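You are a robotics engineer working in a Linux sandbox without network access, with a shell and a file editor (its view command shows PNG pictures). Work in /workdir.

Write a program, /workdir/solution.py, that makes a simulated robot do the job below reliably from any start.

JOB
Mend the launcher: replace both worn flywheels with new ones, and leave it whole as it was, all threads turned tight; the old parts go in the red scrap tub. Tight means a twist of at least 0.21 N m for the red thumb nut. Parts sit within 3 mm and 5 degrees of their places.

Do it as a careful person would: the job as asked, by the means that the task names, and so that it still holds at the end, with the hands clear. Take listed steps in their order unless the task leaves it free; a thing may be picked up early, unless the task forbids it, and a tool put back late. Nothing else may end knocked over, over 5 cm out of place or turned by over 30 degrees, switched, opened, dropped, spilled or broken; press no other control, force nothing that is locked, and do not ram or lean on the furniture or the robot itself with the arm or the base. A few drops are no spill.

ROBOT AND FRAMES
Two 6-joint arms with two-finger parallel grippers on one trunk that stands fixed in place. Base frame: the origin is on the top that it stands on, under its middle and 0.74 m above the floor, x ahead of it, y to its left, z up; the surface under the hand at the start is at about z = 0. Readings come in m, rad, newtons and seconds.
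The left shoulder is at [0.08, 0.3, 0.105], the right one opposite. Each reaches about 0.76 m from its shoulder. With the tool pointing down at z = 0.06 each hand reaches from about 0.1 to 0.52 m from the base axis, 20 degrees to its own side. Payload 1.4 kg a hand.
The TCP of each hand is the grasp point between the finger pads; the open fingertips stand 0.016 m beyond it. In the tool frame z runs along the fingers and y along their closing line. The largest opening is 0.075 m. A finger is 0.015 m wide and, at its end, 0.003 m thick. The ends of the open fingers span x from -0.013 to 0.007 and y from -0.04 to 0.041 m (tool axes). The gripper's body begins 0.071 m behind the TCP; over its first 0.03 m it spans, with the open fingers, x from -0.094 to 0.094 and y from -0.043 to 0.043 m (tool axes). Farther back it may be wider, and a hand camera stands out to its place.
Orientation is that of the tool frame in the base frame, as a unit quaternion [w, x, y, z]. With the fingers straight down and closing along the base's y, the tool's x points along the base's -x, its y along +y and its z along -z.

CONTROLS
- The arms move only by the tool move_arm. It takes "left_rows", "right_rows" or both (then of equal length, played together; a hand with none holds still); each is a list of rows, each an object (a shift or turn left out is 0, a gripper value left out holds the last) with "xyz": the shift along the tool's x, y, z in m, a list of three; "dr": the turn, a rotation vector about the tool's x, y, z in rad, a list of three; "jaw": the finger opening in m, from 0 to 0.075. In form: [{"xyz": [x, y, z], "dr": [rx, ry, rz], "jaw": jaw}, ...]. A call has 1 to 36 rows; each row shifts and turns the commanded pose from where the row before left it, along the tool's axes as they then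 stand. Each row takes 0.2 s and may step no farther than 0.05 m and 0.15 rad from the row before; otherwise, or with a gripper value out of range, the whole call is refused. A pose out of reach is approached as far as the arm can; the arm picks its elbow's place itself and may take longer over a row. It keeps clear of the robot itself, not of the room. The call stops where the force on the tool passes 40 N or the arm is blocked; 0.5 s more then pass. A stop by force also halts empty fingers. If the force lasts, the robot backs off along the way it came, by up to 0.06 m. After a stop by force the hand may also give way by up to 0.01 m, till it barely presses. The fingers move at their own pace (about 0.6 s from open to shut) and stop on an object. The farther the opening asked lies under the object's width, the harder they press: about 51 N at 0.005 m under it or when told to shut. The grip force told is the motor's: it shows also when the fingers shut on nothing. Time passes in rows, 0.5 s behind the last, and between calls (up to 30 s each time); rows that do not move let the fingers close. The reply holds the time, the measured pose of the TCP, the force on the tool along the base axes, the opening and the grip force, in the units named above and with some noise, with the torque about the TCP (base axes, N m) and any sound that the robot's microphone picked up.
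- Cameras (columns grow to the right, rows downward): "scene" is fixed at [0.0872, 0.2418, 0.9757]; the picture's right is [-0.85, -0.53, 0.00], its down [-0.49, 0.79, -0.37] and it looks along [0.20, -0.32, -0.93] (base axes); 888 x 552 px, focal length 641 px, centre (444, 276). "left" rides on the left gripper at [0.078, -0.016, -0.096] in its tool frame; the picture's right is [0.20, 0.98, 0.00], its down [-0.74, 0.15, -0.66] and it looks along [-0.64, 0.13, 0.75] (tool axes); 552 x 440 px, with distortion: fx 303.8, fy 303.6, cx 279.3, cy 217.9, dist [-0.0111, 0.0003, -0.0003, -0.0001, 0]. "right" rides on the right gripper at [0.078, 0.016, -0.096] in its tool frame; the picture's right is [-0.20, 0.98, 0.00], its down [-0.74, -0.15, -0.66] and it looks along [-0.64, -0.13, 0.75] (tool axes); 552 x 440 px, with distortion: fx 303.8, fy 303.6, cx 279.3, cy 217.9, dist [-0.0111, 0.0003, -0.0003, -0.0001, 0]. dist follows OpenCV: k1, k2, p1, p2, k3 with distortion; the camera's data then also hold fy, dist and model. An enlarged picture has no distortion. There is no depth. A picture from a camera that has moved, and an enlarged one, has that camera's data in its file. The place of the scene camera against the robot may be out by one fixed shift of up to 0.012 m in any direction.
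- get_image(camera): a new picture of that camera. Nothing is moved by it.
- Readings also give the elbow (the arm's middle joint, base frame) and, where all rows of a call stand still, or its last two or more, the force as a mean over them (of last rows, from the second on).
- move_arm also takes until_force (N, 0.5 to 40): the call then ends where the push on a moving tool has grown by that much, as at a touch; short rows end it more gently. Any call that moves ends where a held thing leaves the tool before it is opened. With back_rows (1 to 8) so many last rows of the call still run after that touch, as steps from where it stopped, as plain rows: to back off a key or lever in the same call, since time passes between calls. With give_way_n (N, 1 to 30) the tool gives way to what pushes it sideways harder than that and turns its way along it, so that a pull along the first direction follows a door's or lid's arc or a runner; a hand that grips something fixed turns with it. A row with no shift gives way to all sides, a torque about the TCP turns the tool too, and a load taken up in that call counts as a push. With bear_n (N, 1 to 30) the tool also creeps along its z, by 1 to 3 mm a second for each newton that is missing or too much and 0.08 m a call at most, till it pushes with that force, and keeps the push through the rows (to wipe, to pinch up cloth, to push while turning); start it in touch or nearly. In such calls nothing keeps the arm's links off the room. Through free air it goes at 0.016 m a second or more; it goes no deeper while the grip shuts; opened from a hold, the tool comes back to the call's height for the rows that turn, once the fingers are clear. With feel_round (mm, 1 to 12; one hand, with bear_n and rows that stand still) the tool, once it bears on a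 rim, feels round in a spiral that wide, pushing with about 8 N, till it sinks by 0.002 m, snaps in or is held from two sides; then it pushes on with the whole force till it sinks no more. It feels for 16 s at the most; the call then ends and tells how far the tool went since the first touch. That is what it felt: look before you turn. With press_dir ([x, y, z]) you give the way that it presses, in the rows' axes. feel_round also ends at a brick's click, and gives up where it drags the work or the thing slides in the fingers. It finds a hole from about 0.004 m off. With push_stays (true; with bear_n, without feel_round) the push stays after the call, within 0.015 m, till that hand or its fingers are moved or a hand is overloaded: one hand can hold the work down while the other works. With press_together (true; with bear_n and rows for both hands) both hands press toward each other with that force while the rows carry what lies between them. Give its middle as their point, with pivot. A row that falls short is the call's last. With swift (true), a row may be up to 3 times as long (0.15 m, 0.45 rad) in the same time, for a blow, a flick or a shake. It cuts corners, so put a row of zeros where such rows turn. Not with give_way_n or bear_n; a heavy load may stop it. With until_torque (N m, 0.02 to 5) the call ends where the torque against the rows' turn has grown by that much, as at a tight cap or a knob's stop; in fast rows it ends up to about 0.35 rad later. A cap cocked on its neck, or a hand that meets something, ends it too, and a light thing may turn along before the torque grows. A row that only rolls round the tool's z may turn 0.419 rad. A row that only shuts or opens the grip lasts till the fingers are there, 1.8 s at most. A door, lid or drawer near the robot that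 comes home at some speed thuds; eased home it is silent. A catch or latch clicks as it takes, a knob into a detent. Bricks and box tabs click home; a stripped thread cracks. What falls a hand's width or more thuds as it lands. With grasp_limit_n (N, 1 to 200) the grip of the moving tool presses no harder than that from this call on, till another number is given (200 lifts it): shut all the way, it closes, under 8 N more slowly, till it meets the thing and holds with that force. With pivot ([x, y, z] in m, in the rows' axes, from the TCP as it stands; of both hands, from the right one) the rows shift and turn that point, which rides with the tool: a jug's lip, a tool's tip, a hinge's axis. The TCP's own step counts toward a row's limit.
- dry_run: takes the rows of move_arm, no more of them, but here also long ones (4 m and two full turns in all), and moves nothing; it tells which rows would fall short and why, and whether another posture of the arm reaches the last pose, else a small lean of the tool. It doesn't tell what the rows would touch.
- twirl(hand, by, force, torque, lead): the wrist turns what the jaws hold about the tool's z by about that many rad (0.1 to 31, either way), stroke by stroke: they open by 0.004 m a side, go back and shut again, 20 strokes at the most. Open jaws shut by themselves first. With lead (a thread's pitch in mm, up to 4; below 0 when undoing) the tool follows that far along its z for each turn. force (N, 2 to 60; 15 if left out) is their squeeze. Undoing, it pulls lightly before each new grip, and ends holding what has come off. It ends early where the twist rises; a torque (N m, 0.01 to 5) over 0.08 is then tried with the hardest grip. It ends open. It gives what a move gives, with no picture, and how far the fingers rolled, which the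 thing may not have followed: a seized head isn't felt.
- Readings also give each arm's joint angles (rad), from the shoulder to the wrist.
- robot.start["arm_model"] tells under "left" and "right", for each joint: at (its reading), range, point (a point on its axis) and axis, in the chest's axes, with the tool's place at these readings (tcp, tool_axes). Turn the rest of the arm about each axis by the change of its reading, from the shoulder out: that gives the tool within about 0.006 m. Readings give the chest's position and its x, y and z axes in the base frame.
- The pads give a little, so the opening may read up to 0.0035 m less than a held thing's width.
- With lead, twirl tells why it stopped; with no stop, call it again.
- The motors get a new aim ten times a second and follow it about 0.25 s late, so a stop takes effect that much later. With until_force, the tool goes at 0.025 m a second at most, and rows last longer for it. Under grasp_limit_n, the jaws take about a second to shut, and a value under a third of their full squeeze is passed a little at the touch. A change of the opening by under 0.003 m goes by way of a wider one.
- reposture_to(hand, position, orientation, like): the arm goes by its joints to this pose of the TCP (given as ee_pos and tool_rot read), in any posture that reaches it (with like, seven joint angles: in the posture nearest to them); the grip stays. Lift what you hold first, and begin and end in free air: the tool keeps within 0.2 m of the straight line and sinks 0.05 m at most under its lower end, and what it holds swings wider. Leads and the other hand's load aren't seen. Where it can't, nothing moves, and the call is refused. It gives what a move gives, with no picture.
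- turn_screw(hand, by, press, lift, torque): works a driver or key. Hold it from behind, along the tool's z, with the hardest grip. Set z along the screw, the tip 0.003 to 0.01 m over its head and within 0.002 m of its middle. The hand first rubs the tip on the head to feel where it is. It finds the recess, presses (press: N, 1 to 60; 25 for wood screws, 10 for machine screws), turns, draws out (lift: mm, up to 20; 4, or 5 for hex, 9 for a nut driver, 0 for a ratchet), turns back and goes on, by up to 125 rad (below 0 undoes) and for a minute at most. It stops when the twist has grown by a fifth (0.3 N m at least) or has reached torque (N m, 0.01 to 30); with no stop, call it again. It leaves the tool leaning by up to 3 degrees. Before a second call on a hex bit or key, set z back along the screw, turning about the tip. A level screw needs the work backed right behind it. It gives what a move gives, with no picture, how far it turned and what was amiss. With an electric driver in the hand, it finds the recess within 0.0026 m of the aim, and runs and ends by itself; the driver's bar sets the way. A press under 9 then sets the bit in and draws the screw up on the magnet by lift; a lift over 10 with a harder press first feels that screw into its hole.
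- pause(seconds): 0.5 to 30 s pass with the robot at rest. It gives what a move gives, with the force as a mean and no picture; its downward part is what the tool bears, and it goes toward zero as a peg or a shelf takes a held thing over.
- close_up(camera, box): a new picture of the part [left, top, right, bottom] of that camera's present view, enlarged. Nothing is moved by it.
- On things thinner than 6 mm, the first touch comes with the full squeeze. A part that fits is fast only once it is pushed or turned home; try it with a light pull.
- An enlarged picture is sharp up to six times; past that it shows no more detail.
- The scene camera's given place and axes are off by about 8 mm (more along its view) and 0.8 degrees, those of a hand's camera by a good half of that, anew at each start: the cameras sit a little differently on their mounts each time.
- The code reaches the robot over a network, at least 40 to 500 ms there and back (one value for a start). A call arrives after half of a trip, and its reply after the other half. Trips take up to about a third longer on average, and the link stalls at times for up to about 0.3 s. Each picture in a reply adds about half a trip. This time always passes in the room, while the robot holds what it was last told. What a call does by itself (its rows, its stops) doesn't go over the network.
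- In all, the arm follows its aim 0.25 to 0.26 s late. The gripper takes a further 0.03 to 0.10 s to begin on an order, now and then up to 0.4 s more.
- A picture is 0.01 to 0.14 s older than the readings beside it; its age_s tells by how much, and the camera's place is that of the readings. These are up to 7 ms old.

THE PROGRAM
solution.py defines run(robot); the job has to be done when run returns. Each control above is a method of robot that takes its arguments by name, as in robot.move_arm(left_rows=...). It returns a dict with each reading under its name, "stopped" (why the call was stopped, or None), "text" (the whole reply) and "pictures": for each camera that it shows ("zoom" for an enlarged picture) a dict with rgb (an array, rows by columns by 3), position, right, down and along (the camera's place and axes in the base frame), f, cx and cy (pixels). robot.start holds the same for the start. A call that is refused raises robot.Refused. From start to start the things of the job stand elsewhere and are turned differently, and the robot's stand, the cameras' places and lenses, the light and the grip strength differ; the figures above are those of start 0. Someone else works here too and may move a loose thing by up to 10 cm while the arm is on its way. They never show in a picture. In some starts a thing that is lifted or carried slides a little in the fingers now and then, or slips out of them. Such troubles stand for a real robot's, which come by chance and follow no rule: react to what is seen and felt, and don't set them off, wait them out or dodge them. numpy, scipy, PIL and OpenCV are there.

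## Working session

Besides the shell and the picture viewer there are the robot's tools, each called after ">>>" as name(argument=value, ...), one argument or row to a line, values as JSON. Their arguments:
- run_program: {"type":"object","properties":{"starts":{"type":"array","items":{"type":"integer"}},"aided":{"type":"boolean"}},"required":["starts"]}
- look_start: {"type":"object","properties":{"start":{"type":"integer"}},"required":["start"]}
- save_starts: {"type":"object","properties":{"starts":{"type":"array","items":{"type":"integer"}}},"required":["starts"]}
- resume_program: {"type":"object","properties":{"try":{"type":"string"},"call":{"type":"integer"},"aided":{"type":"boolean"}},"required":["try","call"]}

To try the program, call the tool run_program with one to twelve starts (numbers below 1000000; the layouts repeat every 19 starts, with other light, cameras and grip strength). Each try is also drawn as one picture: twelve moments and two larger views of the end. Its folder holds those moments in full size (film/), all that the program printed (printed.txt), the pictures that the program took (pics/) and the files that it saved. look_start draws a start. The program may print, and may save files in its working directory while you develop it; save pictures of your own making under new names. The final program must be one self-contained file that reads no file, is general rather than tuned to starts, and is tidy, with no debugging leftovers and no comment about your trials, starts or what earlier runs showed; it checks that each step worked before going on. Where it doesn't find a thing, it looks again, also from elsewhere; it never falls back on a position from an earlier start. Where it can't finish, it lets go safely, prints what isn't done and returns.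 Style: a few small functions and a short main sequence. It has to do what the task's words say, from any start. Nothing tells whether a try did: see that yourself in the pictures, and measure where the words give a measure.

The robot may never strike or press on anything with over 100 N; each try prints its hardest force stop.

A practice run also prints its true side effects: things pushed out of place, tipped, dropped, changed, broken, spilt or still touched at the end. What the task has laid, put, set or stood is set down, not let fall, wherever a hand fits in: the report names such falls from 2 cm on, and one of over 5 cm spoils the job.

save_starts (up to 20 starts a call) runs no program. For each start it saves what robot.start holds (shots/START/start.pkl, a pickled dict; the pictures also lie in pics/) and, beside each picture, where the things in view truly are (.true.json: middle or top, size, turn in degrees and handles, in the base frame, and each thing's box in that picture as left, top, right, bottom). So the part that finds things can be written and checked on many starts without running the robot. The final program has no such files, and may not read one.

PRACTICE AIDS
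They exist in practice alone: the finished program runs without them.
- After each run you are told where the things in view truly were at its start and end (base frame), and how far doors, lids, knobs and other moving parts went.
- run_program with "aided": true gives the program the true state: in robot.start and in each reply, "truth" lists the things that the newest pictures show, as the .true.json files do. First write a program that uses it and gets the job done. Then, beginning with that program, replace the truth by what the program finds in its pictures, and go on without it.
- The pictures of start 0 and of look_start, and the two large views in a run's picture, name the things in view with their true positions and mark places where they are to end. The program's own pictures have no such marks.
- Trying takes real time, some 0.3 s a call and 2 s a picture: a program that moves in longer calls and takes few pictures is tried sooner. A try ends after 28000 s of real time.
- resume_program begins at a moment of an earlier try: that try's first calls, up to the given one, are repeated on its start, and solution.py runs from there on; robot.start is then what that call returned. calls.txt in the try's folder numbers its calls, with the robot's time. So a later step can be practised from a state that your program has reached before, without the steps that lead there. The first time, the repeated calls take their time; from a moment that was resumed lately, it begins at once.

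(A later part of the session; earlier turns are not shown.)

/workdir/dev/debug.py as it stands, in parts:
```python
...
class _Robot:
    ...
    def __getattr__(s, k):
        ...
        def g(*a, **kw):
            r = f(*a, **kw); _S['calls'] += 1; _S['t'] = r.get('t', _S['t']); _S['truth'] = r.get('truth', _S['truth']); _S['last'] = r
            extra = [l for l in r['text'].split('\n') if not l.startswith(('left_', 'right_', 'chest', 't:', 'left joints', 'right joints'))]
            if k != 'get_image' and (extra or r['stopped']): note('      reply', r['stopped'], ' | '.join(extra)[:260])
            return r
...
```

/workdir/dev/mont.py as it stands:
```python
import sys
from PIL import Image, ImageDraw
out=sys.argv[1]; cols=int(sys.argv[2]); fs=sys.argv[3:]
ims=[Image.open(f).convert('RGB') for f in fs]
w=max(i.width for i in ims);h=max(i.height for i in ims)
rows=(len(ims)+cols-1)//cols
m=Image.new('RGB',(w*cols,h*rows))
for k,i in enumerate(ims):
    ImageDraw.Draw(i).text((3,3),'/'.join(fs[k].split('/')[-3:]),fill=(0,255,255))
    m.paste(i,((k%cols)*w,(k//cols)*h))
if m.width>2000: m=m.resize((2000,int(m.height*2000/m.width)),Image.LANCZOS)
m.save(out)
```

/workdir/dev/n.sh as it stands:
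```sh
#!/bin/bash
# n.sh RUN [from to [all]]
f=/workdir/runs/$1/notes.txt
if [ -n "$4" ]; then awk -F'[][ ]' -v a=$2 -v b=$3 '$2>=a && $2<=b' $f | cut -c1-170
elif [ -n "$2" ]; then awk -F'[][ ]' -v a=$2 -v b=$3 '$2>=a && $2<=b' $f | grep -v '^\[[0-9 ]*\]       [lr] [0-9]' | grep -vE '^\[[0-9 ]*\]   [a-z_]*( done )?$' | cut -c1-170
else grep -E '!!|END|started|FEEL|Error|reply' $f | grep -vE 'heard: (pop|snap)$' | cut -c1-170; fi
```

```bash
cd /workdir; for r in 10 15 16 33; do echo == $r; dev/n.sh 029_start$r | grep -v 'started True'; done; grep -h REL runs/029_*/notes.txt | grep -v 'thu' | sed 's/.*REL//' | sort
```

```text
== 10
[183 441]       reply stopped in row 4 (right hand): the force on the tool passed its limit at 44 N (the readings are from after the stop); the commanded pose is now the 
[183 441] !! Trying again: the right hand was stopped (stopped in row 4 (right hand): the force on the tool passed its limit at 44 N (the readings are from after the stop
[184 449]       reply None stops so far: 1, the hardest at 44 N
[186 451]       reply None stops so far: 1, the hardest at 44 N
[187 453]       reply None stops so far: 1, the hardest at 44 N
[188 454]       reply None stops so far: 1, the hardest at 44 N
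[189 456]       reply None stops so far: 1, the hardest at 44 N
[190 457]       reply stopped in row 3 (right hand): the force on the tool passed its limit at 44 N (the readings are from after the stop); the commanded pose is now the 
[191 464]       reply None stops so far: 2, the hardest at 44 N
[193 466]       reply None stops so far: 2, the hardest at 44 N
[194 467]       reply None stops so far: 2, the hardest at 44 N
[195 469]       reply None stops so far: 2, the hardest at 44 N
[196 470]       reply None stops so far: 2, the hardest at 44 N
[197 472]       reply None stops so far: 2, the hardest at 44 N
[198 474]       reply None stops so far: 2, the hardest at 44 N
[199 475]       reply stopped in row 5 (right hand): the force on the tool passed its limit at 41 N (the readings are from after the stop); the commanded pose is now the 
[200 483]       reply None stops so far: 3, the hardest at 44 N
[202 485]       reply None stops so far: 3, the hardest at 44 N
[203 487]       reply None stops so far: 3, the hardest at 44 N
[204 488]       reply stopped in row 3 (right hand): the force on the tool passed its limit at 44 N (the readings are from after the stop); the commanded pose is now the 
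[205 490]       reply stopped in row 2 (right hand): the force on the tool changed by as much as was asked; the commanded pose now lies on the row's line, as far along as
[206 491]       reply None stops so far: 4, the hardest at 44 N
[207 492]       reply None stops so far: 4, the hardest at 44 N
[208 493]       reply None stops so far: 4, the hardest at 44 N
[209 498]       reply None stops so far: 4, the hardest at 44 N
[211 500]       reply None stops so far: 4, the hardest at 44 N
[212 502]       reply None stops so far: 4, the hardest at 44 N
[213 503]       reply None stops so far: 4, the hardest at 44 N
[214 505]       reply None stops so far: 4, the hardest at 44 N
[215 506]       reply None heard: pop | stops so far: 4, the hardest at 44 N
[216 512]       reply None stops so far: 4, the hardest at 44 N
[218 515]       reply None stops so far: 4, the hardest at 44 N
[219 516]       reply None stops so far: 4, the hardest at 44 N
[220 518]       reply None stops so far: 4, the hardest at 44 N
[221 519]       reply None stops so far: 4, the hardest at 44 N
[222 520]       reply None stops so far: 4, the hardest at 44 N
[224 522]       reply None stops so far: 4, the hardest at 44 N
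[225 526]       reply None stops so far: 4, the hardest at 44 N
[227 528]       reply None stops so far: 4, the hardest at 44 N
[228 530]       reply None stops so far: 4, the hardest at 44 N
[229 532]       reply None stops so far: 4, the hardest at 44 N
[230 533]       reply None stops so far: 4, the hardest at 44 N
[231 534]       reply None heard: pop | stops so far: 4, the hardest at 44 N
[232 538]       reply None stops so far: 4, the hardest at 44 N
[234 540]       reply None stops so far: 4, the hardest at 44 N
[235 542]       reply None stops so far: 4, the hardest at 44 N
[236 543]       reply None stops so far: 4, the hardest at 44 N
[237 544]       reply None stops so far: 4, the hardest at 44 N
[238 546]       reply None stops so far: 4, the hardest at 44 N
[240 547]       reply None stops so far: 4, the hardest at 44 N
[241 549]       reply None stops so far: 4, the hardest at 44 N
[242 549] !! Trying again: the new flywheel has moved.
[243 551]       reply None stops so far: 4, the hardest at 44 N
[244 552]       reply None stops so far: 4, the hardest at 44 N
[245 553]       reply None stops so far: 4, the hardest at 44 N
[246 554]       reply None stops so far: 4, the hardest at 44 N
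[247 554] !! Trying again: the new flywheel has moved.
[248 555]       reply None stops so far: 4, the hardest at 44 N
[249 556]       reply None stops so far: 4, the hardest at 44 N
[250 557]       reply None stops so far: 4, the hardest at 44 N
[251 562]       reply None stops so far: 4, the hardest at 44 N
[253 563]       reply None stops so far: 4, the hardest at 44 N
[254 565]       reply None stops so far: 4, the hardest at 44 N
[256 567]       reply None stops so far: 4, the hardest at 44 N
[257 568]       reply None stops so far: 4, the hardest at 44 N
[258 569]       reply None stops so far: 4, the hardest at 44 N
[259 573]       reply None stops so far: 4, the hardest at 44 N
[261 575]       reply None stops so far: 4, the hardest at 44 N
[262 576]       reply None stops so far: 4, the hardest at 44 N
[263 577]       reply None stops so far: 4, the hardest at 44 N
[264 578]       reply None stops so far: 4, the hardest at 44 N
[265 579]       reply None heard: snap | stops so far: 4, the hardest at 44 N
[266 580]       reply None stops so far: 4, the hardest at 44 N
[267 582]       reply None stops so far: 4, the hardest at 44 N
[268 583]       reply None stops so far: 4, the hardest at 44 N
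[270 589]       reply None stops so far: 4, the hardest at 44 N
[271 590]       reply None stops so far: 4, the hardest at 44 N
[272 598]       reply None stops so far: 4, the hardest at 44 N
[274 599]       reply None stops so far: 4, the hardest at 44 N
[275 600]       reply None stops so far: 4, the hardest at 44 N
[277 602]       reply None stops so far: 4, the hardest at 44 N
[278 604]       reply None stops so far: 4, the hardest at 44 N
[279 605]       reply None stops so far: 4, the hardest at 44 N
[280 609]       reply None stops so far: 4, the hardest at 44 N
[282 611]       reply None stops so far: 4, the hardest at 44 N
[283 613]       reply None stops so far: 4, the hardest at 44 N
[284 614]       reply None stops so far: 4, the hardest at 44 N
[285 616]       reply None stops so far: 4, the hardest at 44 N
[286 618]       reply None stops so far: 4, the hardest at 44 N
[287 619]       reply None stops so far: 4, the hardest at 44 N
[288 620]       reply None stops so far: 4, the hardest at 44 N
[289 621]       reply None stops so far: 4, the hardest at 44 N
[290 622]       reply None heard: snap | stops so far: 4, the hardest at 44 N
[291 623]       reply None stops so far: 4, the hardest at 44 N
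[292 624]       reply None stops so far: 4, the hardest at 44 N
[293 626]       reply None stops so far: 4, the hardest at 44 N
[295 634]       reply None stops so far: 4, the hardest at 44 N
[296 635]       reply None stops so far: 4, the hardest at 44 N
[297 636]       reply None stops so far: 4, the hardest at 44 N
[298 640]       reply None stops so far: 4, the hardest at 44 N
[299 640] !! Trying again: the guard has moved.
[300 641]       reply None stops so far: 4, the hardest at 44 N
[301 642]       reply None stops so far: 4, the hardest at 44 N
[302 643]       reply None stops so far: 4, the hardest at 44 N
[303 645]       reply None stops so far: 4, the hardest at 44 N
[305 647]       reply None stops so far: 4, the hardest at 44 N
[306 649]       reply None stops so far: 4, the hardest at 44 N
[308 651]       reply None stops so far: 4, the hardest at 44 N
[309 652]       reply None stops so far: 4, the hardest at 44 N
[310 653]       reply None stops so far: 4, the hardest at 44 N
[311 660]       reply None stops so far: 4, the hardest at 44 N
[313 662]       reply None stops so far: 4, the hardest at 44 N
[315 663]       reply None stops so far: 4, the hardest at 44 N
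[317 665]       reply None stops so far: 4, the hardest at 44 N
[318 667]       reply None stops so far: 4, the hardest at 44 N
[319 668]       reply None stops so far: 4, the hardest at 44 N
[320 670]       reply None stops so far: 4, the hardest at 44 N
[321 672]       reply None stops so far: 4, the hardest at 44 N
[322 673]       reply None stops so far: 4, the hardest at 44 N
[323 675]       reply None stops so far: 4, the hardest at 44 N
[324 676]       reply None stops so far: 4, the hardest at 44 N
[326 678]       reply None stops so far: 4, the hardest at 44 N
[327 679]       reply None stops so far: 4, the hardest at 44 N
[328 681]       reply None stops so far: 4, the hardest at 44 N
[329 681]       reply None stops so far: 4, the hardest at 44 N
[331 683]       reply None stops so far: 4, the hardest at 44 N
[332 685]       reply None stops so far: 4, the hardest at 44 N
[334 686]       reply None stops so far: 4, the hardest at 44 N
[335 688]       reply None stops so far: 4, the hardest at 44 N
[337 690]       reply None stops so far: 4, the hardest at 44 N
[338 691]       reply None stops so far: 4, the hardest at 44 N
[339 692]       reply None stops so far: 4, the hardest at 44 N
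[340 696]       reply None stops so far: 4, the hardest at 44 N
[342 698]       reply None stops so far: 4, the hardest at 44 N
[343 700]       reply None stops so far: 4, the hardest at 44 N
[344 701]       reply None stops so far: 4, the hardest at 44 N
[345 702]       reply None stops so far: 4, the hardest at 44 N
[346 704]       reply None stops so far: 4, the hardest at 44 N
[347 704]       reply None stops so far: 4, the hardest at 44 N
[349 706]       reply None stops so far: 4, the hardest at 44 N
[350 707]       reply None stops so far: 4, the hardest at 44 N
[352 709]       reply None stops so far: 4, the hardest at 44 N
[353 711]       reply None stops so far: 4, the hardest at 44 N
[354 712]       reply None stops so far: 4, the hardest at 44 N
[355 714]       reply None stops so far: 4, the hardest at 44 N
[356 718]       reply None stops so far: 4, the hardest at 44 N
[357 721]       reply None stops so far: 4, the hardest at 44 N
[358 724]       reply None stops so far: 4, the hardest at 44 N
[359 728]       reply None stops so far: 4, the hardest at 44 N
[360 731]       reply None stops so far: 4, the hardest at 44 N
[361 734]       reply None stops so far: 4, the hardest at 44 N
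[362 738]       reply None stops so far: 4, the hardest at 44 N
[363 741]       reply None stops so far: 4, the hardest at 44 N
[364 745]       reply None stops so far: 4, the hardest at 44 N
[365 748]       reply None stops so far: 4, the hardest at 44 N
[366 751]       reply None stops so far: 4, the hardest at 44 N
[367 754]       reply None stops so far: 4, the hardest at 44 N
[368 758]       reply None stops so far: 4, the hardest at 44 N
[369 761]       reply None stops so far: 4, the hardest at 44 N
[370 765]       reply None stops so far: 4, the hardest at 44 N
[371 768]       reply None stops so far: 4, the hardest at 44 N
[372 771]       reply None stops so far: 4, the hardest at 44 N
[373 775]       reply None stops so far: 4, the hardest at 44 N
[374 778]       reply None stops so far: 4, the hardest at 44 N
[375 781]       reply None stops so far: 4, the hardest at 44 N
[376 785]       reply None stops so far: 4, the hardest at 44 N
[377 788]       reply None stops so far: 4, the hardest at 44 N
[378 792]       reply None stops so far: 4, the hardest at 44 N
[379 795]       reply None stops so far: 4, the hardest at 44 N
[380 798]       reply None stops so far: 4, the hardest at 44 N
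[381 802]       reply None stops so far: 4, the hardest at 44 N
[382 805]       reply None stops so far: 4, the hardest at 44 N
[383 808]       reply None stops so far: 4, the hardest at 44 N
[384 812]       reply None stops so far: 4, the hardest at 44 N
[385 815]       reply None stops so far: 4, the hardest at 44 N
[386 819]       reply stopped in row 12 (right hand): the torque grew by the amount asked; the commanded pose is now the measured one stops so far: 4, the hardest at 44 N
[387 821]       reply None stops so far: 4, the hardest at 44 N
[388 822]       reply None stops so far: 4, the hardest at 44 N
[389 823]       reply None stops so far: 4, the hardest at 44 N
[390 825]       reply None stops so far: 4, the hardest at 44 N
[391 826]       reply None stops so far: 4, the hardest at 44 N
[392 827]       reply None stops so far: 4, the hardest at 44 N
[393 828]       reply None stops so far: 4, the hardest at 44 N
[394 829]       reply None stops so far: 4, the hardest at 44 N
[395 830]       reply None stops so far: 4, the hardest at 44 N
[396 831]       reply None stops so far: 4, the hardest at 44 N
[397 832]       reply None stops so far: 4, the hardest at 44 N
[398 833]       reply None stops so far: 4, the hardest at 44 N
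[399 834]       reply None stops so far: 4, the hardest at 44 N
[400 835]       reply None stops so far: 4, the hardest at 44 N
[401 837]       reply None stops so far: 4, the hardest at 44 N
[402 838]       reply None stops so far: 4, the hardest at 44 N
[404 843]       reply None stops so far: 4, the hardest at 44 N
[405 844]       reply None stops so far: 4, the hardest at 44 N
[406 852]       reply None stops so far: 4, the hardest at 44 N
[408 853]       reply None stops so far: 4, the hardest at 44 N
[409 855]       reply None stops so far: 4, the hardest at 44 N
[411 857]       reply None stops so far: 4, the hardest at 44 N
[412 858]       reply None stops so far: 4, the hardest at 44 N
[413 859]       reply None stops so far: 4, the hardest at 44 N
[414 862]       reply None stops so far: 4, the hardest at 44 N
[416 865]       reply None stops so far: 4, the hardest at 44 N
[417 866]       reply None stops so far: 4, the hardest at 44 N
[418 868]       reply None stops so far: 4, the hardest at 44 N
[419 869]       reply None stops so far: 4, the hardest at 44 N
[420 870]       reply None stops so far: 4, the hardest at 44 N
[422 872]       reply None stops so far: 4, the hardest at 44 N
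[423 872]       reply None stops so far: 4, the hardest at 44 N
[425 874]       reply None stops so far: 4, the hardest at 44 N
[426 876]       reply None stops so far: 4, the hardest at 44 N
[427 877]       reply None stops so far: 4, the hardest at 44 N
[428 879]       reply None stops so far: 4, the hardest at 44 N
[429 883]       reply None stops so far: 4, the hardest at 44 N
[430 886]       reply None stops so far: 4, the hardest at 44 N
[431 889]       reply None stops so far: 4, the hardest at 44 N
[432 892]       reply None stops so far: 4, the hardest at 44 N
[433 896]       reply None stops so far: 4, the hardest at 44 N
[434 898]       reply None stops so far: 4, the hardest at 44 N
[435 902]       reply None stops so far: 4, the hardest at 44 N
[436 905]       reply None stops so far: 4, the hardest at 44 N
[437 908]       reply None stops so far: 4, the hardest at 44 N
[438 911]       reply None stops so far: 4, the hardest at 44 N
[439 915]       reply None stops so far: 4, the hardest at 44 N
[440 918]       reply None stops so far: 4, the hardest at 44 N
[441 921]       reply None stops so far: 4, the hardest at 44 N
[442 924]       reply None stops so far: 4, the hardest at 44 N
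[443 928]       reply None stops so far: 4, the hardest at 44 N
[444 930]       reply None stops so far: 4, the hardest at 44 N
[445 934]       reply None stops so far: 4, the hardest at 44 N
[446 937]       reply None stops so far: 4, the hardest at 44 N
[447 941]       reply None stops so far: 4, the hardest at 44 N
[448 944]       reply None stops so far: 4, the hardest at 44 N
[449 947]       reply None stops so far: 4, the hardest at 44 N
[450 950]       reply None stops so far: 4, the hardest at 44 N
[451 954]       reply None stops so far: 4, the hardest at 44 N
[452 957]       reply None stops so far: 4, the hardest at 44 N
[453 961]       reply None stops so far: 4, the hardest at 44 N
[454 963]       reply None stops so far: 4, the hardest at 44 N
[455 967]       reply None stops so far: 4, the hardest at 44 N
[456 971]       reply None stops so far: 4, the hardest at 44 N
[457 974]       reply None stops so far: 4, the hardest at 44 N
[458 977]       reply None stops so far: 4, the hardest at 44 N
[459 981]       reply None stops so far: 4, the hardest at 44 N
[460 983]       reply None stops so far: 4, the hardest at 44 N
[461 987]       reply None stops so far: 4, the hardest at 44 N
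[462 990]       reply None stops so far: 4, the hardest at 44 N
[463 994]       reply None stops so far: 4, the hardest at 44 N
[464 997]       reply None stops so far: 4, the hardest at 44 N
[465 999]       reply stopped in row 5 (left hand): the torque grew by the amount asked; the commanded pose is now the measured one stops so far: 4, the hardest at 44 N |
[466 1001]       reply None stops so far: 4, the hardest at 44 N
[467 1002]       reply None stops so far: 4, the hardest at 44 N
[468 1003]       reply None stops so far: 4, the hardest at 44 N
[469 1004]       reply None stops so far: 4, the hardest at 44 N
[470 1005]       reply None stops so far: 4, the hardest at 44 N
[471 1006]       reply None stops so far: 4, the hardest at 44 N
[472 1007]       reply None stops so far: 4, the hardest at 44 N
[473 1008]       reply None stops so far: 4, the hardest at 44 N
[474 1009]       reply None stops so far: 4, the hardest at 44 N
[475 1010]       reply None stops so far: 4, the hardest at 44 N
[476 1011]       reply None stops so far: 4, the hardest at 44 N
[477 1012]       reply None stops so far: 4, the hardest at 44 N
[478 1013]       reply None stops so far: 4, the hardest at 44 N
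[479 1014]       reply None stops so far: 4, the hardest at 44 N
[480 1016]       reply None stops so far: 4, the hardest at 44 N
[481 1017]       reply None stops so far: 4, the hardest at 44 N
[482 1017] !! The launcher is mended.
[483 1022]       reply None stops so far: 4, the hardest at 44 N
[483 1022] END real 1584
== 15
[97 240]       reply stopped in row 9 (right hand): the held thing left the tool; the commanded pose is now the measured one stopped in row 9 (right hand): the held thing
[97 240] !! Trying again: the right hand was stopped (stopped in row 9 (right hand): the held thing left the tool; the commanded pose is now the measured one).
[268 569]     started False -3.3
[357 753]       reply stopped in row 12 (right hand): the torque grew by the amount asked; the commanded pose is now the measured one stopped in row 12 (right hand): the 
[440 936]       reply stopped in row 9 (left hand): the torque grew by the amount asked; the commanded pose is now the measured one stopped in row 9 (left hand): the torq
[457 954] !! The launcher is mended.
[458 958] END real 1488
== 16
[157 456]       reply stopped in row 9 (left hand): the held thing left the tool; the commanded pose is now the measured one stopped in row 9 (left hand): the held thing 
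[157 456] !! Trying again: the left hand was stopped (stopped in row 9 (left hand): the held thing left the tool; the commanded pose is now the measured one).
[168 477]       reply stopped in row 9 (left hand): the held thing left the tool; the commanded pose is now the measured one stopped in row 9 (left hand): the held thing 
[168 477] !! Trying again: the left hand was stopped (stopped in row 9 (left hand): the held thing left the tool; the commanded pose is now the measured one).
[179 499]       reply stopped in row 11 (left hand): the held thing left the tool; the commanded pose is now the measured one stopped in row 11 (left hand): the held thin
[179 499] !! Trying again: the left hand was stopped (stopped in row 11 (left hand): the held thing left the tool; the commanded pose is now the measured one).
[190 522]       reply stopped in row 11 (left hand): the held thing left the tool; the commanded pose is now the measured one stopped in row 11 (left hand): the held thin
[190 522] !! Trying again: the left hand was stopped (stopped in row 11 (left hand): the held thing left the tool; the commanded pose is now the measured one).
[299 740]       reply None left hand out of reach, approached as far as the arm can: row 11 (row 11: joint 4 at its end (1 is at the shoulder); short by 0.013 m and 0.07 
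[300 740] !! Trying again: the new flywheel has moved.
[302 743]       reply None left hand out of reach, approached as far as the arm can: row 1 (row 1: joint 4 at its end (1 is at the shoulder); short by 0.011 m and 0.017 r
[317 771]     started False -2.5
[318 773]     started False -2.6
[324 783]     started False -3.3
[427 1052]       reply stopped in row 4 (left hand): the torque grew by the amount asked; the commanded pose is now the measured one stopped in row 4 (left hand): the tor
[511 1274]       reply stopped in row 4 (left hand): the torque grew by the amount asked; the commanded pose is now the measured one stopped in row 4 (left hand): the tor
[530 1299] !! The launcher is mended.
[531 1304] END real 1881
== 33
[168 394]       reply stopped in row 5 (left hand): the held thing left the tool; the commanded pose is now the measured one stopped in row 5 (left hand): the held thing 
[168 394] !! Trying again: the left hand was stopped (stopped in row 5 (left hand): the held thing left the tool; the commanded pose is now the measured one).
[337 727]       reply stopped in row 7 (right hand): the torque grew by the amount asked; the commanded pose is now the measured one stopped in row 7 (right hand): the to
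[413 884]       reply stopped in row 4 (left hand): the torque grew by the amount asked; the commanded pose is now the measured one stopped in row 4 (left hand): the torq
[430 902] !! The launcher is mended.
[431 906] END real 1380
 gua l tilt 0.0 true -1.4 0.1 27.0 est 0.1 0.0 28.9 lean 0 dyaw 0.0
 gua l tilt 0.1 true -0.9 0.4 29.0 est -0.3 -0.5 28.5 lean 0 dyaw 0.0
 gua l tilt 0.1 true -0.9 0.4 29.0 est 0.2 -0.4 28.0 lean 0 dyaw 0.0
 gua l tilt 0.1 true -1.6 1.1 29.0 est -0.5 -0.4 28.7 lean 0 dyaw 0.0
 gua l tilt 0.1 true -3.0 0.1 29.0 est 0.4 -0.4 28.4 lean 0 dyaw 0.0
 gua l tilt 0.1 true 0.8 0.5 28.0 est 0.3 -0.4 28.5 lean 0 dyaw 0.0
 gua l tilt 0.1 true 0.8 0.6 30.0 est 0.2 0.6 30.4 lean 0 dyaw 0.0
 gua l tilt 0.1 true 1.1 -0.9 28.0 est -0.1 -0.4 28.0 lean 0 dyaw -1.0
 gua l tilt 0.2 true -2.2 -0.3 29.0 est -0.4 0.3 28.3 lean 1 dyaw 0.0
 gua l tilt 0.2 true 0.0 0.0 29.0 est 0.4 0.1 28.2 lean 0 dyaw 0.0
 gua l tilt 0.2 true 0.1 -1.0 27.0 est 0.4 -0.5 27.9 lean 1 dyaw -1.0
 gua r tilt 0.1 true -1.0 -0.3 25.0 est -0.0 -0.4 25.0 lean 0 dyaw 0.0
 new l tilt 0.0 true -0.0 -0.4 39.0 est -1.0 -1.8 38.3 lean 0 dyaw 0
 new l tilt 0.0 true -0.2 -0.2 40.0 est 0.0 -0.6 38.0 lean 0 dyaw 0
 new l tilt 0.0 true -0.5 0.4 40.0 est -0.0 0.2 38.1 lean 1 dyaw 0
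 new l tilt 0.0 true 0.1 -0.8 38.0 est -0.0 0.1 36.9 lean 0 dyaw 0
 new l tilt 0.0 true 0.3 0.5 40.0 est 0.2 0.2 39.0 lean 0 dyaw 0
 new l tilt 0.0 true 0.3 1.1 38.0 est -0.1 0.6 36.8 lean 0 dyaw 0
 new l tilt 0.0 true 0.5 0.3 40.0 est -0.0 0.5 38.3 lean 1 dyaw 0
 new l tilt 0.0 true 0.5 1.2 41.0 est -0.3 0.1 37.5 lean 0 dyaw 0
 new l tilt 0.0 true 0.5 1.8 38.0 est 0.4 -0.4 37.7 lean 1 dyaw 0
 new l tilt 0.0 true 0.5 3.2 39.0 est 0.1 1.8 38.2 lean 0 dyaw 0
 new l tilt 0.0 true 0.8 -0.5 40.0 est 0.4 -0.2 38.2 lean 0 dyaw 0
 new l tilt 0.0 true 0.9 0.4 40.0 est -0.1 0.5 38.7 lean 0 dyaw 0
 new l tilt 0.0 true 1.0 1.5 40.0 est -0.1 0.1 38.0 lean 1 dyaw 0
 new l tilt 0.0 true 1.1 -0.3 38.0 est 0.2 0.0 37.8 lean 0 dyaw 0
 new l tilt 0.0 true 1.2 -0.1 40.0 est -0.2 0.0 38.3 lean 0 dyaw 0
 new l tilt 0.0 true 1.3 1.1 39.0 est 0.9 -0.4 38.5 lean 0 dyaw 0
 new l tilt 0.0 true 1.5 2.3 42.0 est -1.4 0.7 38.6 lean 0 dyaw 0
 new l tilt 0.0 true 1.6 0.7 39.0 est 0.0 0.3 37.5 lean 1 dyaw 0
 new l tilt 0.0 true 1.9 -1.2 39.0 est -0.0 -0.4 37.8 lean 0 dyaw 0
 new l tilt 0.0 true 2.7 1.3 40.0 est 0.2 0.2 37.6 lean 0 dyaw 0
 new l tilt 0.1 true 0.3 -0.0 39.0 est -0.1 -0.3 37.6 lean 0 dyaw 0
 new l tilt 0.1 true 0.8 0.8 41.0 est -0.3 0.2 39.1 lean 0 dyaw 0
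 new l tilt 0.3 true -0.1 -1.4 40.0 est -1.2 0.3 38.5 lean 0 dyaw 0
 new l tilt 0.3 true 0.3 -0.5 40.0 est 0.3 0.1 38.4 lean 0 dyaw 0
 new l tilt 0.3 true 0.3 -0.5 41.0 est -0.2 -0.2 38.7 lean 0 dyaw 0
 new r tilt 0.0 true 0.2 0.1 41.0 est -0.6 -0.1 39.0 lean 0 dyaw 0
 new r tilt 0.0 true 1.1 0.7 40.0 est -0.6 0.2 37.5 lean 0 dyaw 0
 new r tilt 0.2 true 1.0 -0.5 40.0 est 0.4 -0.0 37.8 lean 0 dyaw 0
 new r tilt 0.2 true 1.7 -0.3 39.0 est -0.2 0.2 37.7 lean 0 dyaw 0
```

```bash
cd /workdir && sed -i "s/grep -vE 'heard: (pop|snap)\$'/grep -vE 'heard: (pop|snap)|None stops so far'/" dev/n.sh && sed -i "s/'t:', 'left joints'/'t:', 'stops so far', 'left joints'/" dev/debug.py && dev/n.sh 029_start10 172 210 all | grep -v 'None stops' | cut -c1-150 | head -70; ls runs/029_start10 | grep -E 'fit_01[78]|fit_019'
```

```text
[172 420]       r 5 at [233.9 -13.8 119.6] miss [ 0.2 -1.  -1.4] [ 0.1 -0.2 -0.1] f [-0.2  0.8  1.1] m -0.03 w 70.0 g 0.1
[173 421]       r 5 at [234.2 -13.7 118.5] miss [-0.1 -1.1 -0.3] [ 0.  -0.1 -0.2] f [-0.2  0.4 -0.1] m -0.04 w 70.0 g 0.3
[174 423]       r 5 at [233.6 -14.9 115.8] miss [0.5 0.1 2.4] [ 0.2 -0.1 -0.1] f [0.9 1.3 0.7] m -0.01 w 70.0 g 0.0
[175 425]       r 5 at [233.7 -14.9 118.2] miss [ 0.4  0.1 -0. ] [0.2 0.  0. ] f [ 0.8  0.8 -0.3] m 0.03 w 70.0 g 0.1
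[176 426]       r 1 at [233.7 -15.1 118.2] miss [0. 0. 0.] [0. 0. 0.] f [ 0.  -0.3  0. ] m 0.0 w 51.1 g 58.6
[177 427]       r 2 at [233.2 -16.4 161.6] miss [0.9 1.6 2.6] [ 0.3 -0.   0. ] f [-1.7 -2.9 -4. ] m 0.0 w 51.1 g 58.6
[177 427]   pick done <wheel 227 -13 148 y-107 t0>
[177 427]   set_down
[179 437]       r 23 at [ 222.5 -374.    79.4] miss [-3.1  1.4 -2.2] [0.1 0.8 0.2] f [1.3 0.7 1.7] m -0.04 w 51.1 g 59.0
[180 437]     load guard 140/152 shift [-0.19  0.19  0.39] turn [-0.02 -1.1   0.15]
[181 438]       r 5 at [ 228.9 -377.8   57.6] miss [ -9.7   5.1 -20. ] [ 2.1  2.9 -0.3] f [-0.3 -0.2 21.7] m 0.0 w 51.4 g 58.9
[182 440]       r 5 at [ 227.9 -377.1   54.8] miss [ -8.7   4.4 -17.2] [ 1.6  2.7 -0.4] f [-4.9  1.1 31.6] m 0.0 w 51.4 g 59.6
[183 441]       reply stopped in row 4 (right hand): the force on the tool passed its limit at 44 N (the readings are from after the stop); the comman
[183 441] !! Trying again: the right hand was stopped (stopped in row 4 (right hand): the force on the tool passed its limit at 44 N (the readings are
[183 441]   make_safe
[183 441]   set_down
[184 449]       r 33 at [ 218.3 -451.3   71. ] miss [ 0.6 -0.9  6.7] [-0.6 -1.1  0.1] f [ 0.6 -0.7  2.1] m -0.02 w 51.4 g 59.1
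[185 449]     load guard 104/140 shift [-4.94  0.23  1.14] turn [ -0.14 -16.36   0.24]
[186 451]       r 5 at [ 225.2 -463.8   60.7] miss [ -5.9  11.8 -21.5] [3.7 2.1 0.7] f [-2.  -0.4 16.5] m 0.06 w 51.4 g 59.1
[187 453]       r 5 at [ 224.2 -463.5   57.4] miss [ -4.9  11.5 -18.1] [4.1 1.2 0.7] f [-2.7  1.2 24.1] m 0.06 w 51.4 g 59.3
[188 454]       r 5 at [ 223.5 -464.5   55.6] miss [ -4.2  12.5 -16.3] [4.4 1.1 0.5] f [-2.6  2.  31.1] m -0.01 w 51.4 g 59.4
[189 456]       r 5 at [ 223.3 -465.    55. ] miss [ -4.   13.  -15.7] [4.4 1.1 0.4] f [-4.2  1.5 36.3] m -0.07 w 51.4 g 59.2
[190 457]       reply stopped in row 3 (right hand): the force on the tool passed its limit at 44 N (the readings are from after the stop); the comman
[190 457]   set_down
[191 464]       r 30 at [ 232.3 -453.5   89. ] miss [-11.5 -19.4  -9.7] [-6.7  4.5 -0.5] f [-0.2 -2.   9.7] m 0.04 w 51.4 g 59.0
[192 464]     load guard 110/123 shift [-6.76 -0.26 -3.82] turn [  0.39 -21.39  -0.54]
[193 466]       r 4 at [ 228.6 -457.    75.1] miss [ -7.4 -15.5 -11.7] [-5.2  2.4  0.6] f [0.9 1.1 7.2] m -0.02 w 51.4 g 58.4
[194 467]       r 5 at [ 228.1 -456.2   64. ] miss [ -6.8 -16.4 -25.6] [-6.7  3.9  2.1] f [-0.2  0.6 13.6] m -0.07 w 51.4 g 58.7
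[195 469]       r 5 at [ 224.4 -462.6   57.9] miss [ -3.2 -10.  -19.5] [-3.9  2.1  0.9] f [ 0.  -1.4 21.5] m -0.07 w 51.1 g 58.7
[196 470]       r 5 at [ 224.2 -463.4   57. ] miss [ -3.   -9.2 -18.6] [-3.8  1.9  0.9] f [-1.4  1.  26.3] m -0.17 w 51.1 g 59.1
[197 472]       r 5 at [ 223.9 -463.5   55.8] miss [ -2.7  -9.1 -17.4] [-3.5  1.8  0.7] f [-1.3  0.4 31.2] m -0.19 w 51.1 g 59.3
[198 474]       r 5 at [ 223.8 -463.1   53.5] miss [ -2.6  -9.5 -15. ] [-3.8  1.6  0.7] f [-2.   0.6 34.6] m -0.25 w 51.1 g 59.1
[199 475]       reply stopped in row 5 (right hand): the force on the tool passed its limit at 41 N (the readings are from after the stop); the comman
[199 475]   set_down
[200 483]       r 20 at [ 169.4 -462.4   77.7] miss [-1.7 10.9  0.8] [ 3.6  0.5 -1.1] f [-0.8  0.4  6.7] m 0.04 w 51.4 g 58.6
[201 483]     load guard 105/120 shift [-0.17 -0.02 -1.1 ] turn [-0.16 -2.02  0.18]
[202 485]       r 5 at [ 171.5 -464.4   57.6] miss [ -3.8  12.9 -19.9] [ 5.   1.3 -0. ] f [-2.1 -0.4 26. ] m 0.15 w 51.4 g 58.9
[203 487]       r 5 at [ 172.1 -463.6   56.6] miss [ -4.4  12.1 -18.9] [5.3 1.4 0.4] f [-5.1 -1.  35.6] m 0.11 w 51.4 g 59.1
[204 488]       reply stopped in row 3 (right hand): the force on the tool passed its limit at 44 N (the readings are from after the stop); the comman
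[205 490]       reply stopped in row 2 (right hand): the force on the tool changed by as much as was asked; the commanded pose now lies on the row's l
[206 491]       r 2 at [ 170.9 -466.8   64.3] miss [-1.5  0.2  1.2] [-0.   0.4 -0.2] f [-0.3 -0.5  0.6] m 0.0 w 63.3 g 0.1
[207 492]       r 3 at [ 170.6 -466.3   99.9] miss [-1.3 -0.3  5.5] [ 0.2  0.7 -0.2] f [ 0.1  0.  -1.2] m -0.01 w 74.9 g 0.1
[207 492]   make_safe done <axle  258 -464 11 y-92 t0> <steel 256 -509 35 y-92 t0> <steel 257 -479 35 y-92 t0> <steel 260 -452 35 y-81 t9> <steel 261 
[207 492] MOVE 4 scrap worn flywheel  real 810
[207 492]   plan worn flywheel at [219.65 -60.88  59.59] right tilt 0.0 relay False
[207 492]   pick
[208 493]       r 1 at [ 170.6 -466.4   99.9] miss [0. 0. 0.] [0. 0. 0.] f [-0.7 -0.7 -0.8] m -0.01 w 74.9 g 0.0
[209 498]       r 19 at [220.  -62.9 131.9] miss [-0.4  2.  -2.3] [-0.2  1.   0.2] f [-0.6 -0.5 -1.5] m -0.08 w 74.9 g 0.1
[210 498]     locate launcher r210 235/267,236/267,233/267 sd=0.3 at [234.55 -11.14   0.61] yaw 72.8 d=[-0.31  2.14  0.69] e=[-1.23 -0.79 -0.48] [ 0.0
[210 498]     off_seat worn flywheel 94/122,94/122,25/135 -1.0
fit_0180_held.jpg
fit_0185_held.jpg
fit_0192_held.jpg
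```

```bash
cd /workdir && dev/n.sh 029_start16 146 200 | grep -v reply | cut -c1-190 | head -60
```

```text
[157 456] !! Trying again: the left hand was stopped (stopped in row 9 (left hand): the held thing left the tool; the commanded pose is now the measured one).
[159 460]   make_safe done <launc 243 88 62 y-70 t0> <thumb 206 191 122 y-49 t0> <wheel 243 88 104 y-70 t0> <worn  226 136 69 y-70 t0> <worn  261 40 69 y-70 t0>
[159 460]   plan thumb nut at [218.88 189.92 107.84] left tilt 0.2 relay False
[162 463]     locate launcher l162 193/268,25/294,194/269 sd=0.4 at [247.81  87.79  -0.2 ] yaw 109.8 d=[-5.64  2.29 -0.19] e=[ 6.37 -4.77 -1.61] [-0.33  0.32 -1.71]
[162 463]     off_seat thumb nut 36/49,36/49,36/49 6.4
[165 470]   unscrew turns 5.1 arc -0.9 0.8 
[168 477] !! Trying again: the left hand was stopped (stopped in row 9 (left hand): the held thing left the tool; the commanded pose is now the measured one).
[170 481]   make_safe done <launc 240 89 62 y-67 t0> <thumb 196 189 122 y-44 t0> <wheel 240 88 104 y-67 t0> <worn  220 135 69 y-67 t0> <worn  261 42 69 y-67 t0>
[170 481]   plan thumb nut at [210.9  190.95 108.24] left tilt 0.3 relay False
[173 484]     locate launcher l173 168/269,16/290,169/269 sd=0.5 at [245.11  87.66   0.12] yaw 113.2 d=[-3.88  0.76  0.17] e=[ 7.48 -7.48 -2.14] [-0.99 -0.12 -3.47]
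[173 484]     off_seat thumb nut 39/50,40/50,40/50 7.3
[176 490]   unscrew turns 5.8 arc -0.9 0.9 
[179 499] !! Trying again: the left hand was stopped (stopped in row 11 (left hand): the held thing left the tool; the commanded pose is now the measured one).
[181 502]   make_safe done <launc 236 88 62 y-63 t0> <thumb 186 186 123 y-37 t0> <wheel 235 88 104 y-63 t0> <worn  213 133 69 y-63 t0> <worn  260 43 69 y-63 t0>
[181 502]   plan thumb nut at [201.65 188.93 107.92] left tilt 0.3 relay False
[184 506]     locate launcher l184 182/250,182/250,182/252 sd=0.5 at [241.81  88.39   0.59] yaw 117.5 d=[-3.06  0.81  0.7 ] e=[ 7.3  -9.86 -2.74] [-1.5  -0.17 -4.55]
[184 506]     off_seat thumb nut 33/50,33/50,33/50 7.4
[187 513]   unscrew turns 5.9 arc -0.9 0.9 
[190 522] !! Trying again: the left hand was stopped (stopped in row 11 (left hand): the held thing left the tool; the commanded pose is now the measured one).
[192 525]   make_safe done <launc 232 88 62 y-58 t0> <thumb 174 181 122 y-38 t0> <wheel 231 87 104 y-58 t0> <worn  205 131 69 y-58 t0> <worn  258 44 69 y-58 t0>
[192 525]   plan thumb nut at [190.69 185.96 108.43] left tilt 0.3 relay False
[195 529]     locate launcher l195 168/226,168/226,167/225 sd=0.5 at [237.64  87.38   0.05] yaw 121.9 d=[-3.74 -1.09  0.04] e=[  5.3  -10.88  -1.35] [-1.15 -0.11 -4.22]
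[195 529]     off_seat thumb nut 43/50,43/50,43/50 7.3
[198 535]   unscrew turns 5.9 arc -0.8 0.9 <steel 252 -380 35 y-90 t0> <steel 252 -410 35 y-90 t0>
```

```bash
cd /workdir && dev/n.sh 029_start16 120 204 all | grep -v reply | cut -c1-150 | awk -F'[][ ]' '($2>=124 && $2<=130) || ($2>=150 && $2<=170) || $2>=198'; python3 dev/mont.py /tmp/a.png 3 runs/029_start10/fit_0180_held.jpg runs/029_start10/fit_0185_held.jpg runs/029_start10/fit_0192_held.jpg; ls runs/029_start10/film
```

```text
[124 354]       l 10 at [219.6 192.3 129.2] miss [-0.6 -0.4  1.1] [-0.2  0.1 -0.4] f [-1.6  1.1 -2. ] m 0.05 w 42.6 g 0.0
[125 357]       l 10 at [215.9 189.9 129.4] miss [ 1.1 -0.5  1.3] [-0.1 -0.2  1.1] f [-0.2  0.3  0.9] m -0.06 w 28.1 g 60.5
[126 360]       l 10 at [219.3 192.6 129.4] miss [-0.3 -0.7  1.3] [-0.2  0.1 -0.6] f [-0.7  0.2 -1.7] m 0.03 w 42.2 g 0.0
[127 363]       l 10 at [216.  189.9 129.6] miss [ 1.  -0.5  1.5] [-0.2 -0.1  0.9] f [0.1 1.  0.5] m -0.05 w 28.5 g 60.2
[128 366]       l 10 at [219.3 192.5 129.8] miss [-0.3 -0.6  1.2] [ 0.   0.3 -0.4] f [-1.5  2.1 -3.6] m 0.03 w 42.6 g 0.0
[129 369]       l 10 at [215.8 189.6 130.1] miss [ 1.2 -0.3  1.3] [-0.2  0.1  0.9] f [0.6 1.7 2.1] m -0.04 w 28.5 g 59.7
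[130 372]       l 10 at [219.2 192.7 130.4] miss [-0.2 -0.8  1. ] [-0.4  0.3 -0.1] f [ 0.6 -0.1  1.3] m 0.03 w 42.6 g 0.1
[150 435]       l 10 at [219.2 192.2 133.5] miss [-0.2 -0.3  1.7] [-0.1  0.2 -0.1] f [-0.6  2.5 -1.2] m 0.02 w 42.2 g 0.0
[151 438]       l 10 at [212.2 191.  134.2] miss [ 4.8 -1.6  1.3] [-0.1 -0.7  1.2] f [0.1 0.5 0.8] m -0.04 w 28.1 g 59.1
[152 441]       l 10 at [218.7 191.7 134.1] miss [0.3 0.2 1.4] [ 0.2  0.  -0.2] f [-1.3  1.1  1.3] m 0.06 w 42.2 g 0.1
[153 444]       l 10 at [212.2 190.8 134.6] miss [ 4.8 -1.5  1.3] [ 0.  -1.   1.4] f [-0.5  1.9  1.5] m -0.11 w 28.9 g 59.9
[154 447]       l 10 at [219.2 190.9 135.1] miss [-0.3  1.   0.8] [-0.3  0.2  0.2] f [2.1 0.2 1.5] m 0.08 w 41.8 g 0.0
[155 450]       l 10 at [212.5 191.  135.2] miss [ 4.5 -1.6  0.9] [-0.3 -0.6  1.3] f [-3.   0.7  0.1] m -0.04 w 27.7 g 59.7
[156 454]       l 10 at [218.9 192.3 135.3] miss [ 0.  -0.4  0.8] [-0.1  0.3  0.1] f [-2.2  0.3 -2.9] m 0.04 w 41.8 g 0.2
[157 456] !! Trying again: the left hand was stopped (stopped in row 9 (left hand): the held thing left the tool; the commanded pose is now the measur
[157 456]   make_safe
[158 458]       l 2 at [229.6 186.4 136.1] miss [ 1.4 -0.4  0.1] [-0.1 -0.3  0.4] f [-0.5  1.   0. ] m -0.01 w 12.2 g 0.0
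[159 460]       l 3 at [228.8 186.4 175.6] miss [ 2.2 -0.4  0.5] [ 0.3 -0.4  0.4] f [-0.6  0.6 -1.1] m 0.06 w 74.5 g 0.1
[159 460]   make_safe done <launc 243 88 62 y-70 t0> <thumb 206 191 122 y-49 t0> <wheel 243 88 104 y-70 t0> <worn  226 136 69 y-70 t0> <worn  261 40 6
[159 460]   plan thumb nut at [218.88 189.92 107.84] left tilt 0.2 relay False
[159 460]   pick
[160 461]       l 1 at [228.9 186.4 175.6] miss [0. 0. 0.] [0. 0. 0.] f [-0.1  0.6  0. ] m 0.0 w 74.5 g 0.1
[161 463]       l 4 at [217.4 191.9 177.9] miss [-0.  -0.8  0.8] [-0.2 -0.3 -0.4] f [-0.2  1.2 -2. ] m 0.02 w 74.5 g 0.0
[162 463]     locate launcher l162 193/268,25/294,194/269 sd=0.4 at [247.81  87.79  -0.2 ] yaw 109.8 d=[-5.64  2.29 -0.19] e=[ 6.37 -4.77 -1.61] [-0.3
[162 463]     off_seat thumb nut 36/49,36/49,36/49 6.4
[163 466]       l 1 at [216.8 192.  177.9] miss [0. 0. 0.] [0. 0. 0.] f [ 0.  -0.2 -1.2] m 0.01 w 47.5 g 0.0
[164 468]       l 5 at [208.9 192.2 159. ] miss [ 0.5  0.1 -1.6] [-0.  -0.4  0.2] f [ 0.7 -0.4  1.5] m 0.0 w 47.5 g 0.1
[165 470]       l 5 at [209.6 191.7 136. ] miss [-0.2  0.6 -0.6] [ 0.2 -0.2  0.2] f [ 0.9 -0.4  0.6] m 0.02 w 47.5 g 0.0
[165 470]   unscrew turns 5.1 arc -0.9 0.8 
[166 472]       l 5 at [209.4 190.5 135.3] miss [-0.5  0.1  0.3] [-0.5  0.8  5.7] f [-2.7  2.3 -0.6] m -0.76 w 27.7 g 56.2
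[167 474]       l 8 at [211.4 193.5 134.7] miss [-0.6 -0.6  0.9] [-0.1 -0.1 -0.2] f [-1.3  1.3 -1.9] m -0.02 w 41.8 g 0.1
[168 477] !! Trying again: the left hand was stopped (stopped in row 9 (left hand): the held thing left the tool; the commanded pose is now the measur
[168 477]   make_safe
[169 479]       l 2 at [221.9 185.6 136.6] miss [ 1.4 -0.8  0.3] [-0.2 -0.3  0.2] f [-0.7  0.5 -0.9] m 0.01 w 12.2 g 0.0
[170 481]       l 3 at [221.6 185.5 175.5] miss [ 1.7 -0.7  1.5] [ 0.  -0.3  0.3] f [ 0.4  0.6 -1.2] m -0.01 w 74.9 g 0.0
[170 481]   make_safe done <launc 240 89 62 y-67 t0> <thumb 196 189 122 y-44 t0> <wheel 240 88 104 y-67 t0> <worn  220 135 69 y-67 t0> <worn  261 42 6
[170 481]   plan thumb nut at [210.9  190.95 108.24] left tilt 0.3 relay False
[170 481]   pick
[198 535]       l 5 at [177.1 183.  134.8] miss [0.4 0.2 0.9] [ 0.  -0.1 -0.1] f [ 0.3 -0.6  1.3] m 0.03 w 47.5 g 0.0
[198 535]   unscrew turns 5.9 arc -0.8 0.9 <steel 252 -380 35 y-90 t0> <steel 252 -410 35 y-90 t0>
[199 537]       l 6 at [177.9 177.1 135.2] miss [-1.3  3.6  0.7] [0.5 0.9 3.5] f [-0.1  1.3  1.1] m -0.37 w 27.4 g 60.2
[200 540]       l 10 at [177.4 183.1 134. ] miss [2.1 0.9 1.9] [ 0.3  0.1 -0. ] f [-2.2 -1.3 -2. ] m 0.05 w 42.2 g 0.2
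[201 544]       l 10 at [167.2 177.5 134.5] miss [9.4 3.2 1.3] [ 1.7 -2.5  0.8] f [-2.2  1.1  0.8] m -0.05 w 28.1 g 60.3
[202 545]       l 2 at [167.8 177.6 139.8] miss [8.8 3.1 4.1] [ 1.4 -2.5  0.5] f [-1.1 -1.3 -1.1] m 0.02 w 28.1 g 59.3
[202 545]   unscrew done  turns 6.3 <launc 229 87 62 y-55 t0> <thumb 167 178 128 y54 t3> <wheel 228 87 104 y-55 t0> <worn  200 129 69 y-55 t0> <worn  
[203 546]       l 1 at [174.3 179.9 164. ] miss [2.4 0.8 2.4] [ 0.6 -0.4  0.2] f [-1.3  1.7 -2.9] m 0.06 w 28.1 g 60.0
[203 546]   pick done <thumb 175 180 153 y55 t1>
[203 546]   set_down
[204 552]       l 23 at [293.6 228.   82.1] miss [ 0.6 -0.1 -1.5] [-0.3  0.3  0.2] f [ 2.1 -0.1  1.6] m -0.03 w 28.1 g 59.8
00_0s.png
01_39s.png
02_87s.png
03_134s.png
04_173s.png
05_247s.png
06_309s.png
07_435s.png
08_544s.png
09_751s.png
10_879s.png
11_1022s.png
```

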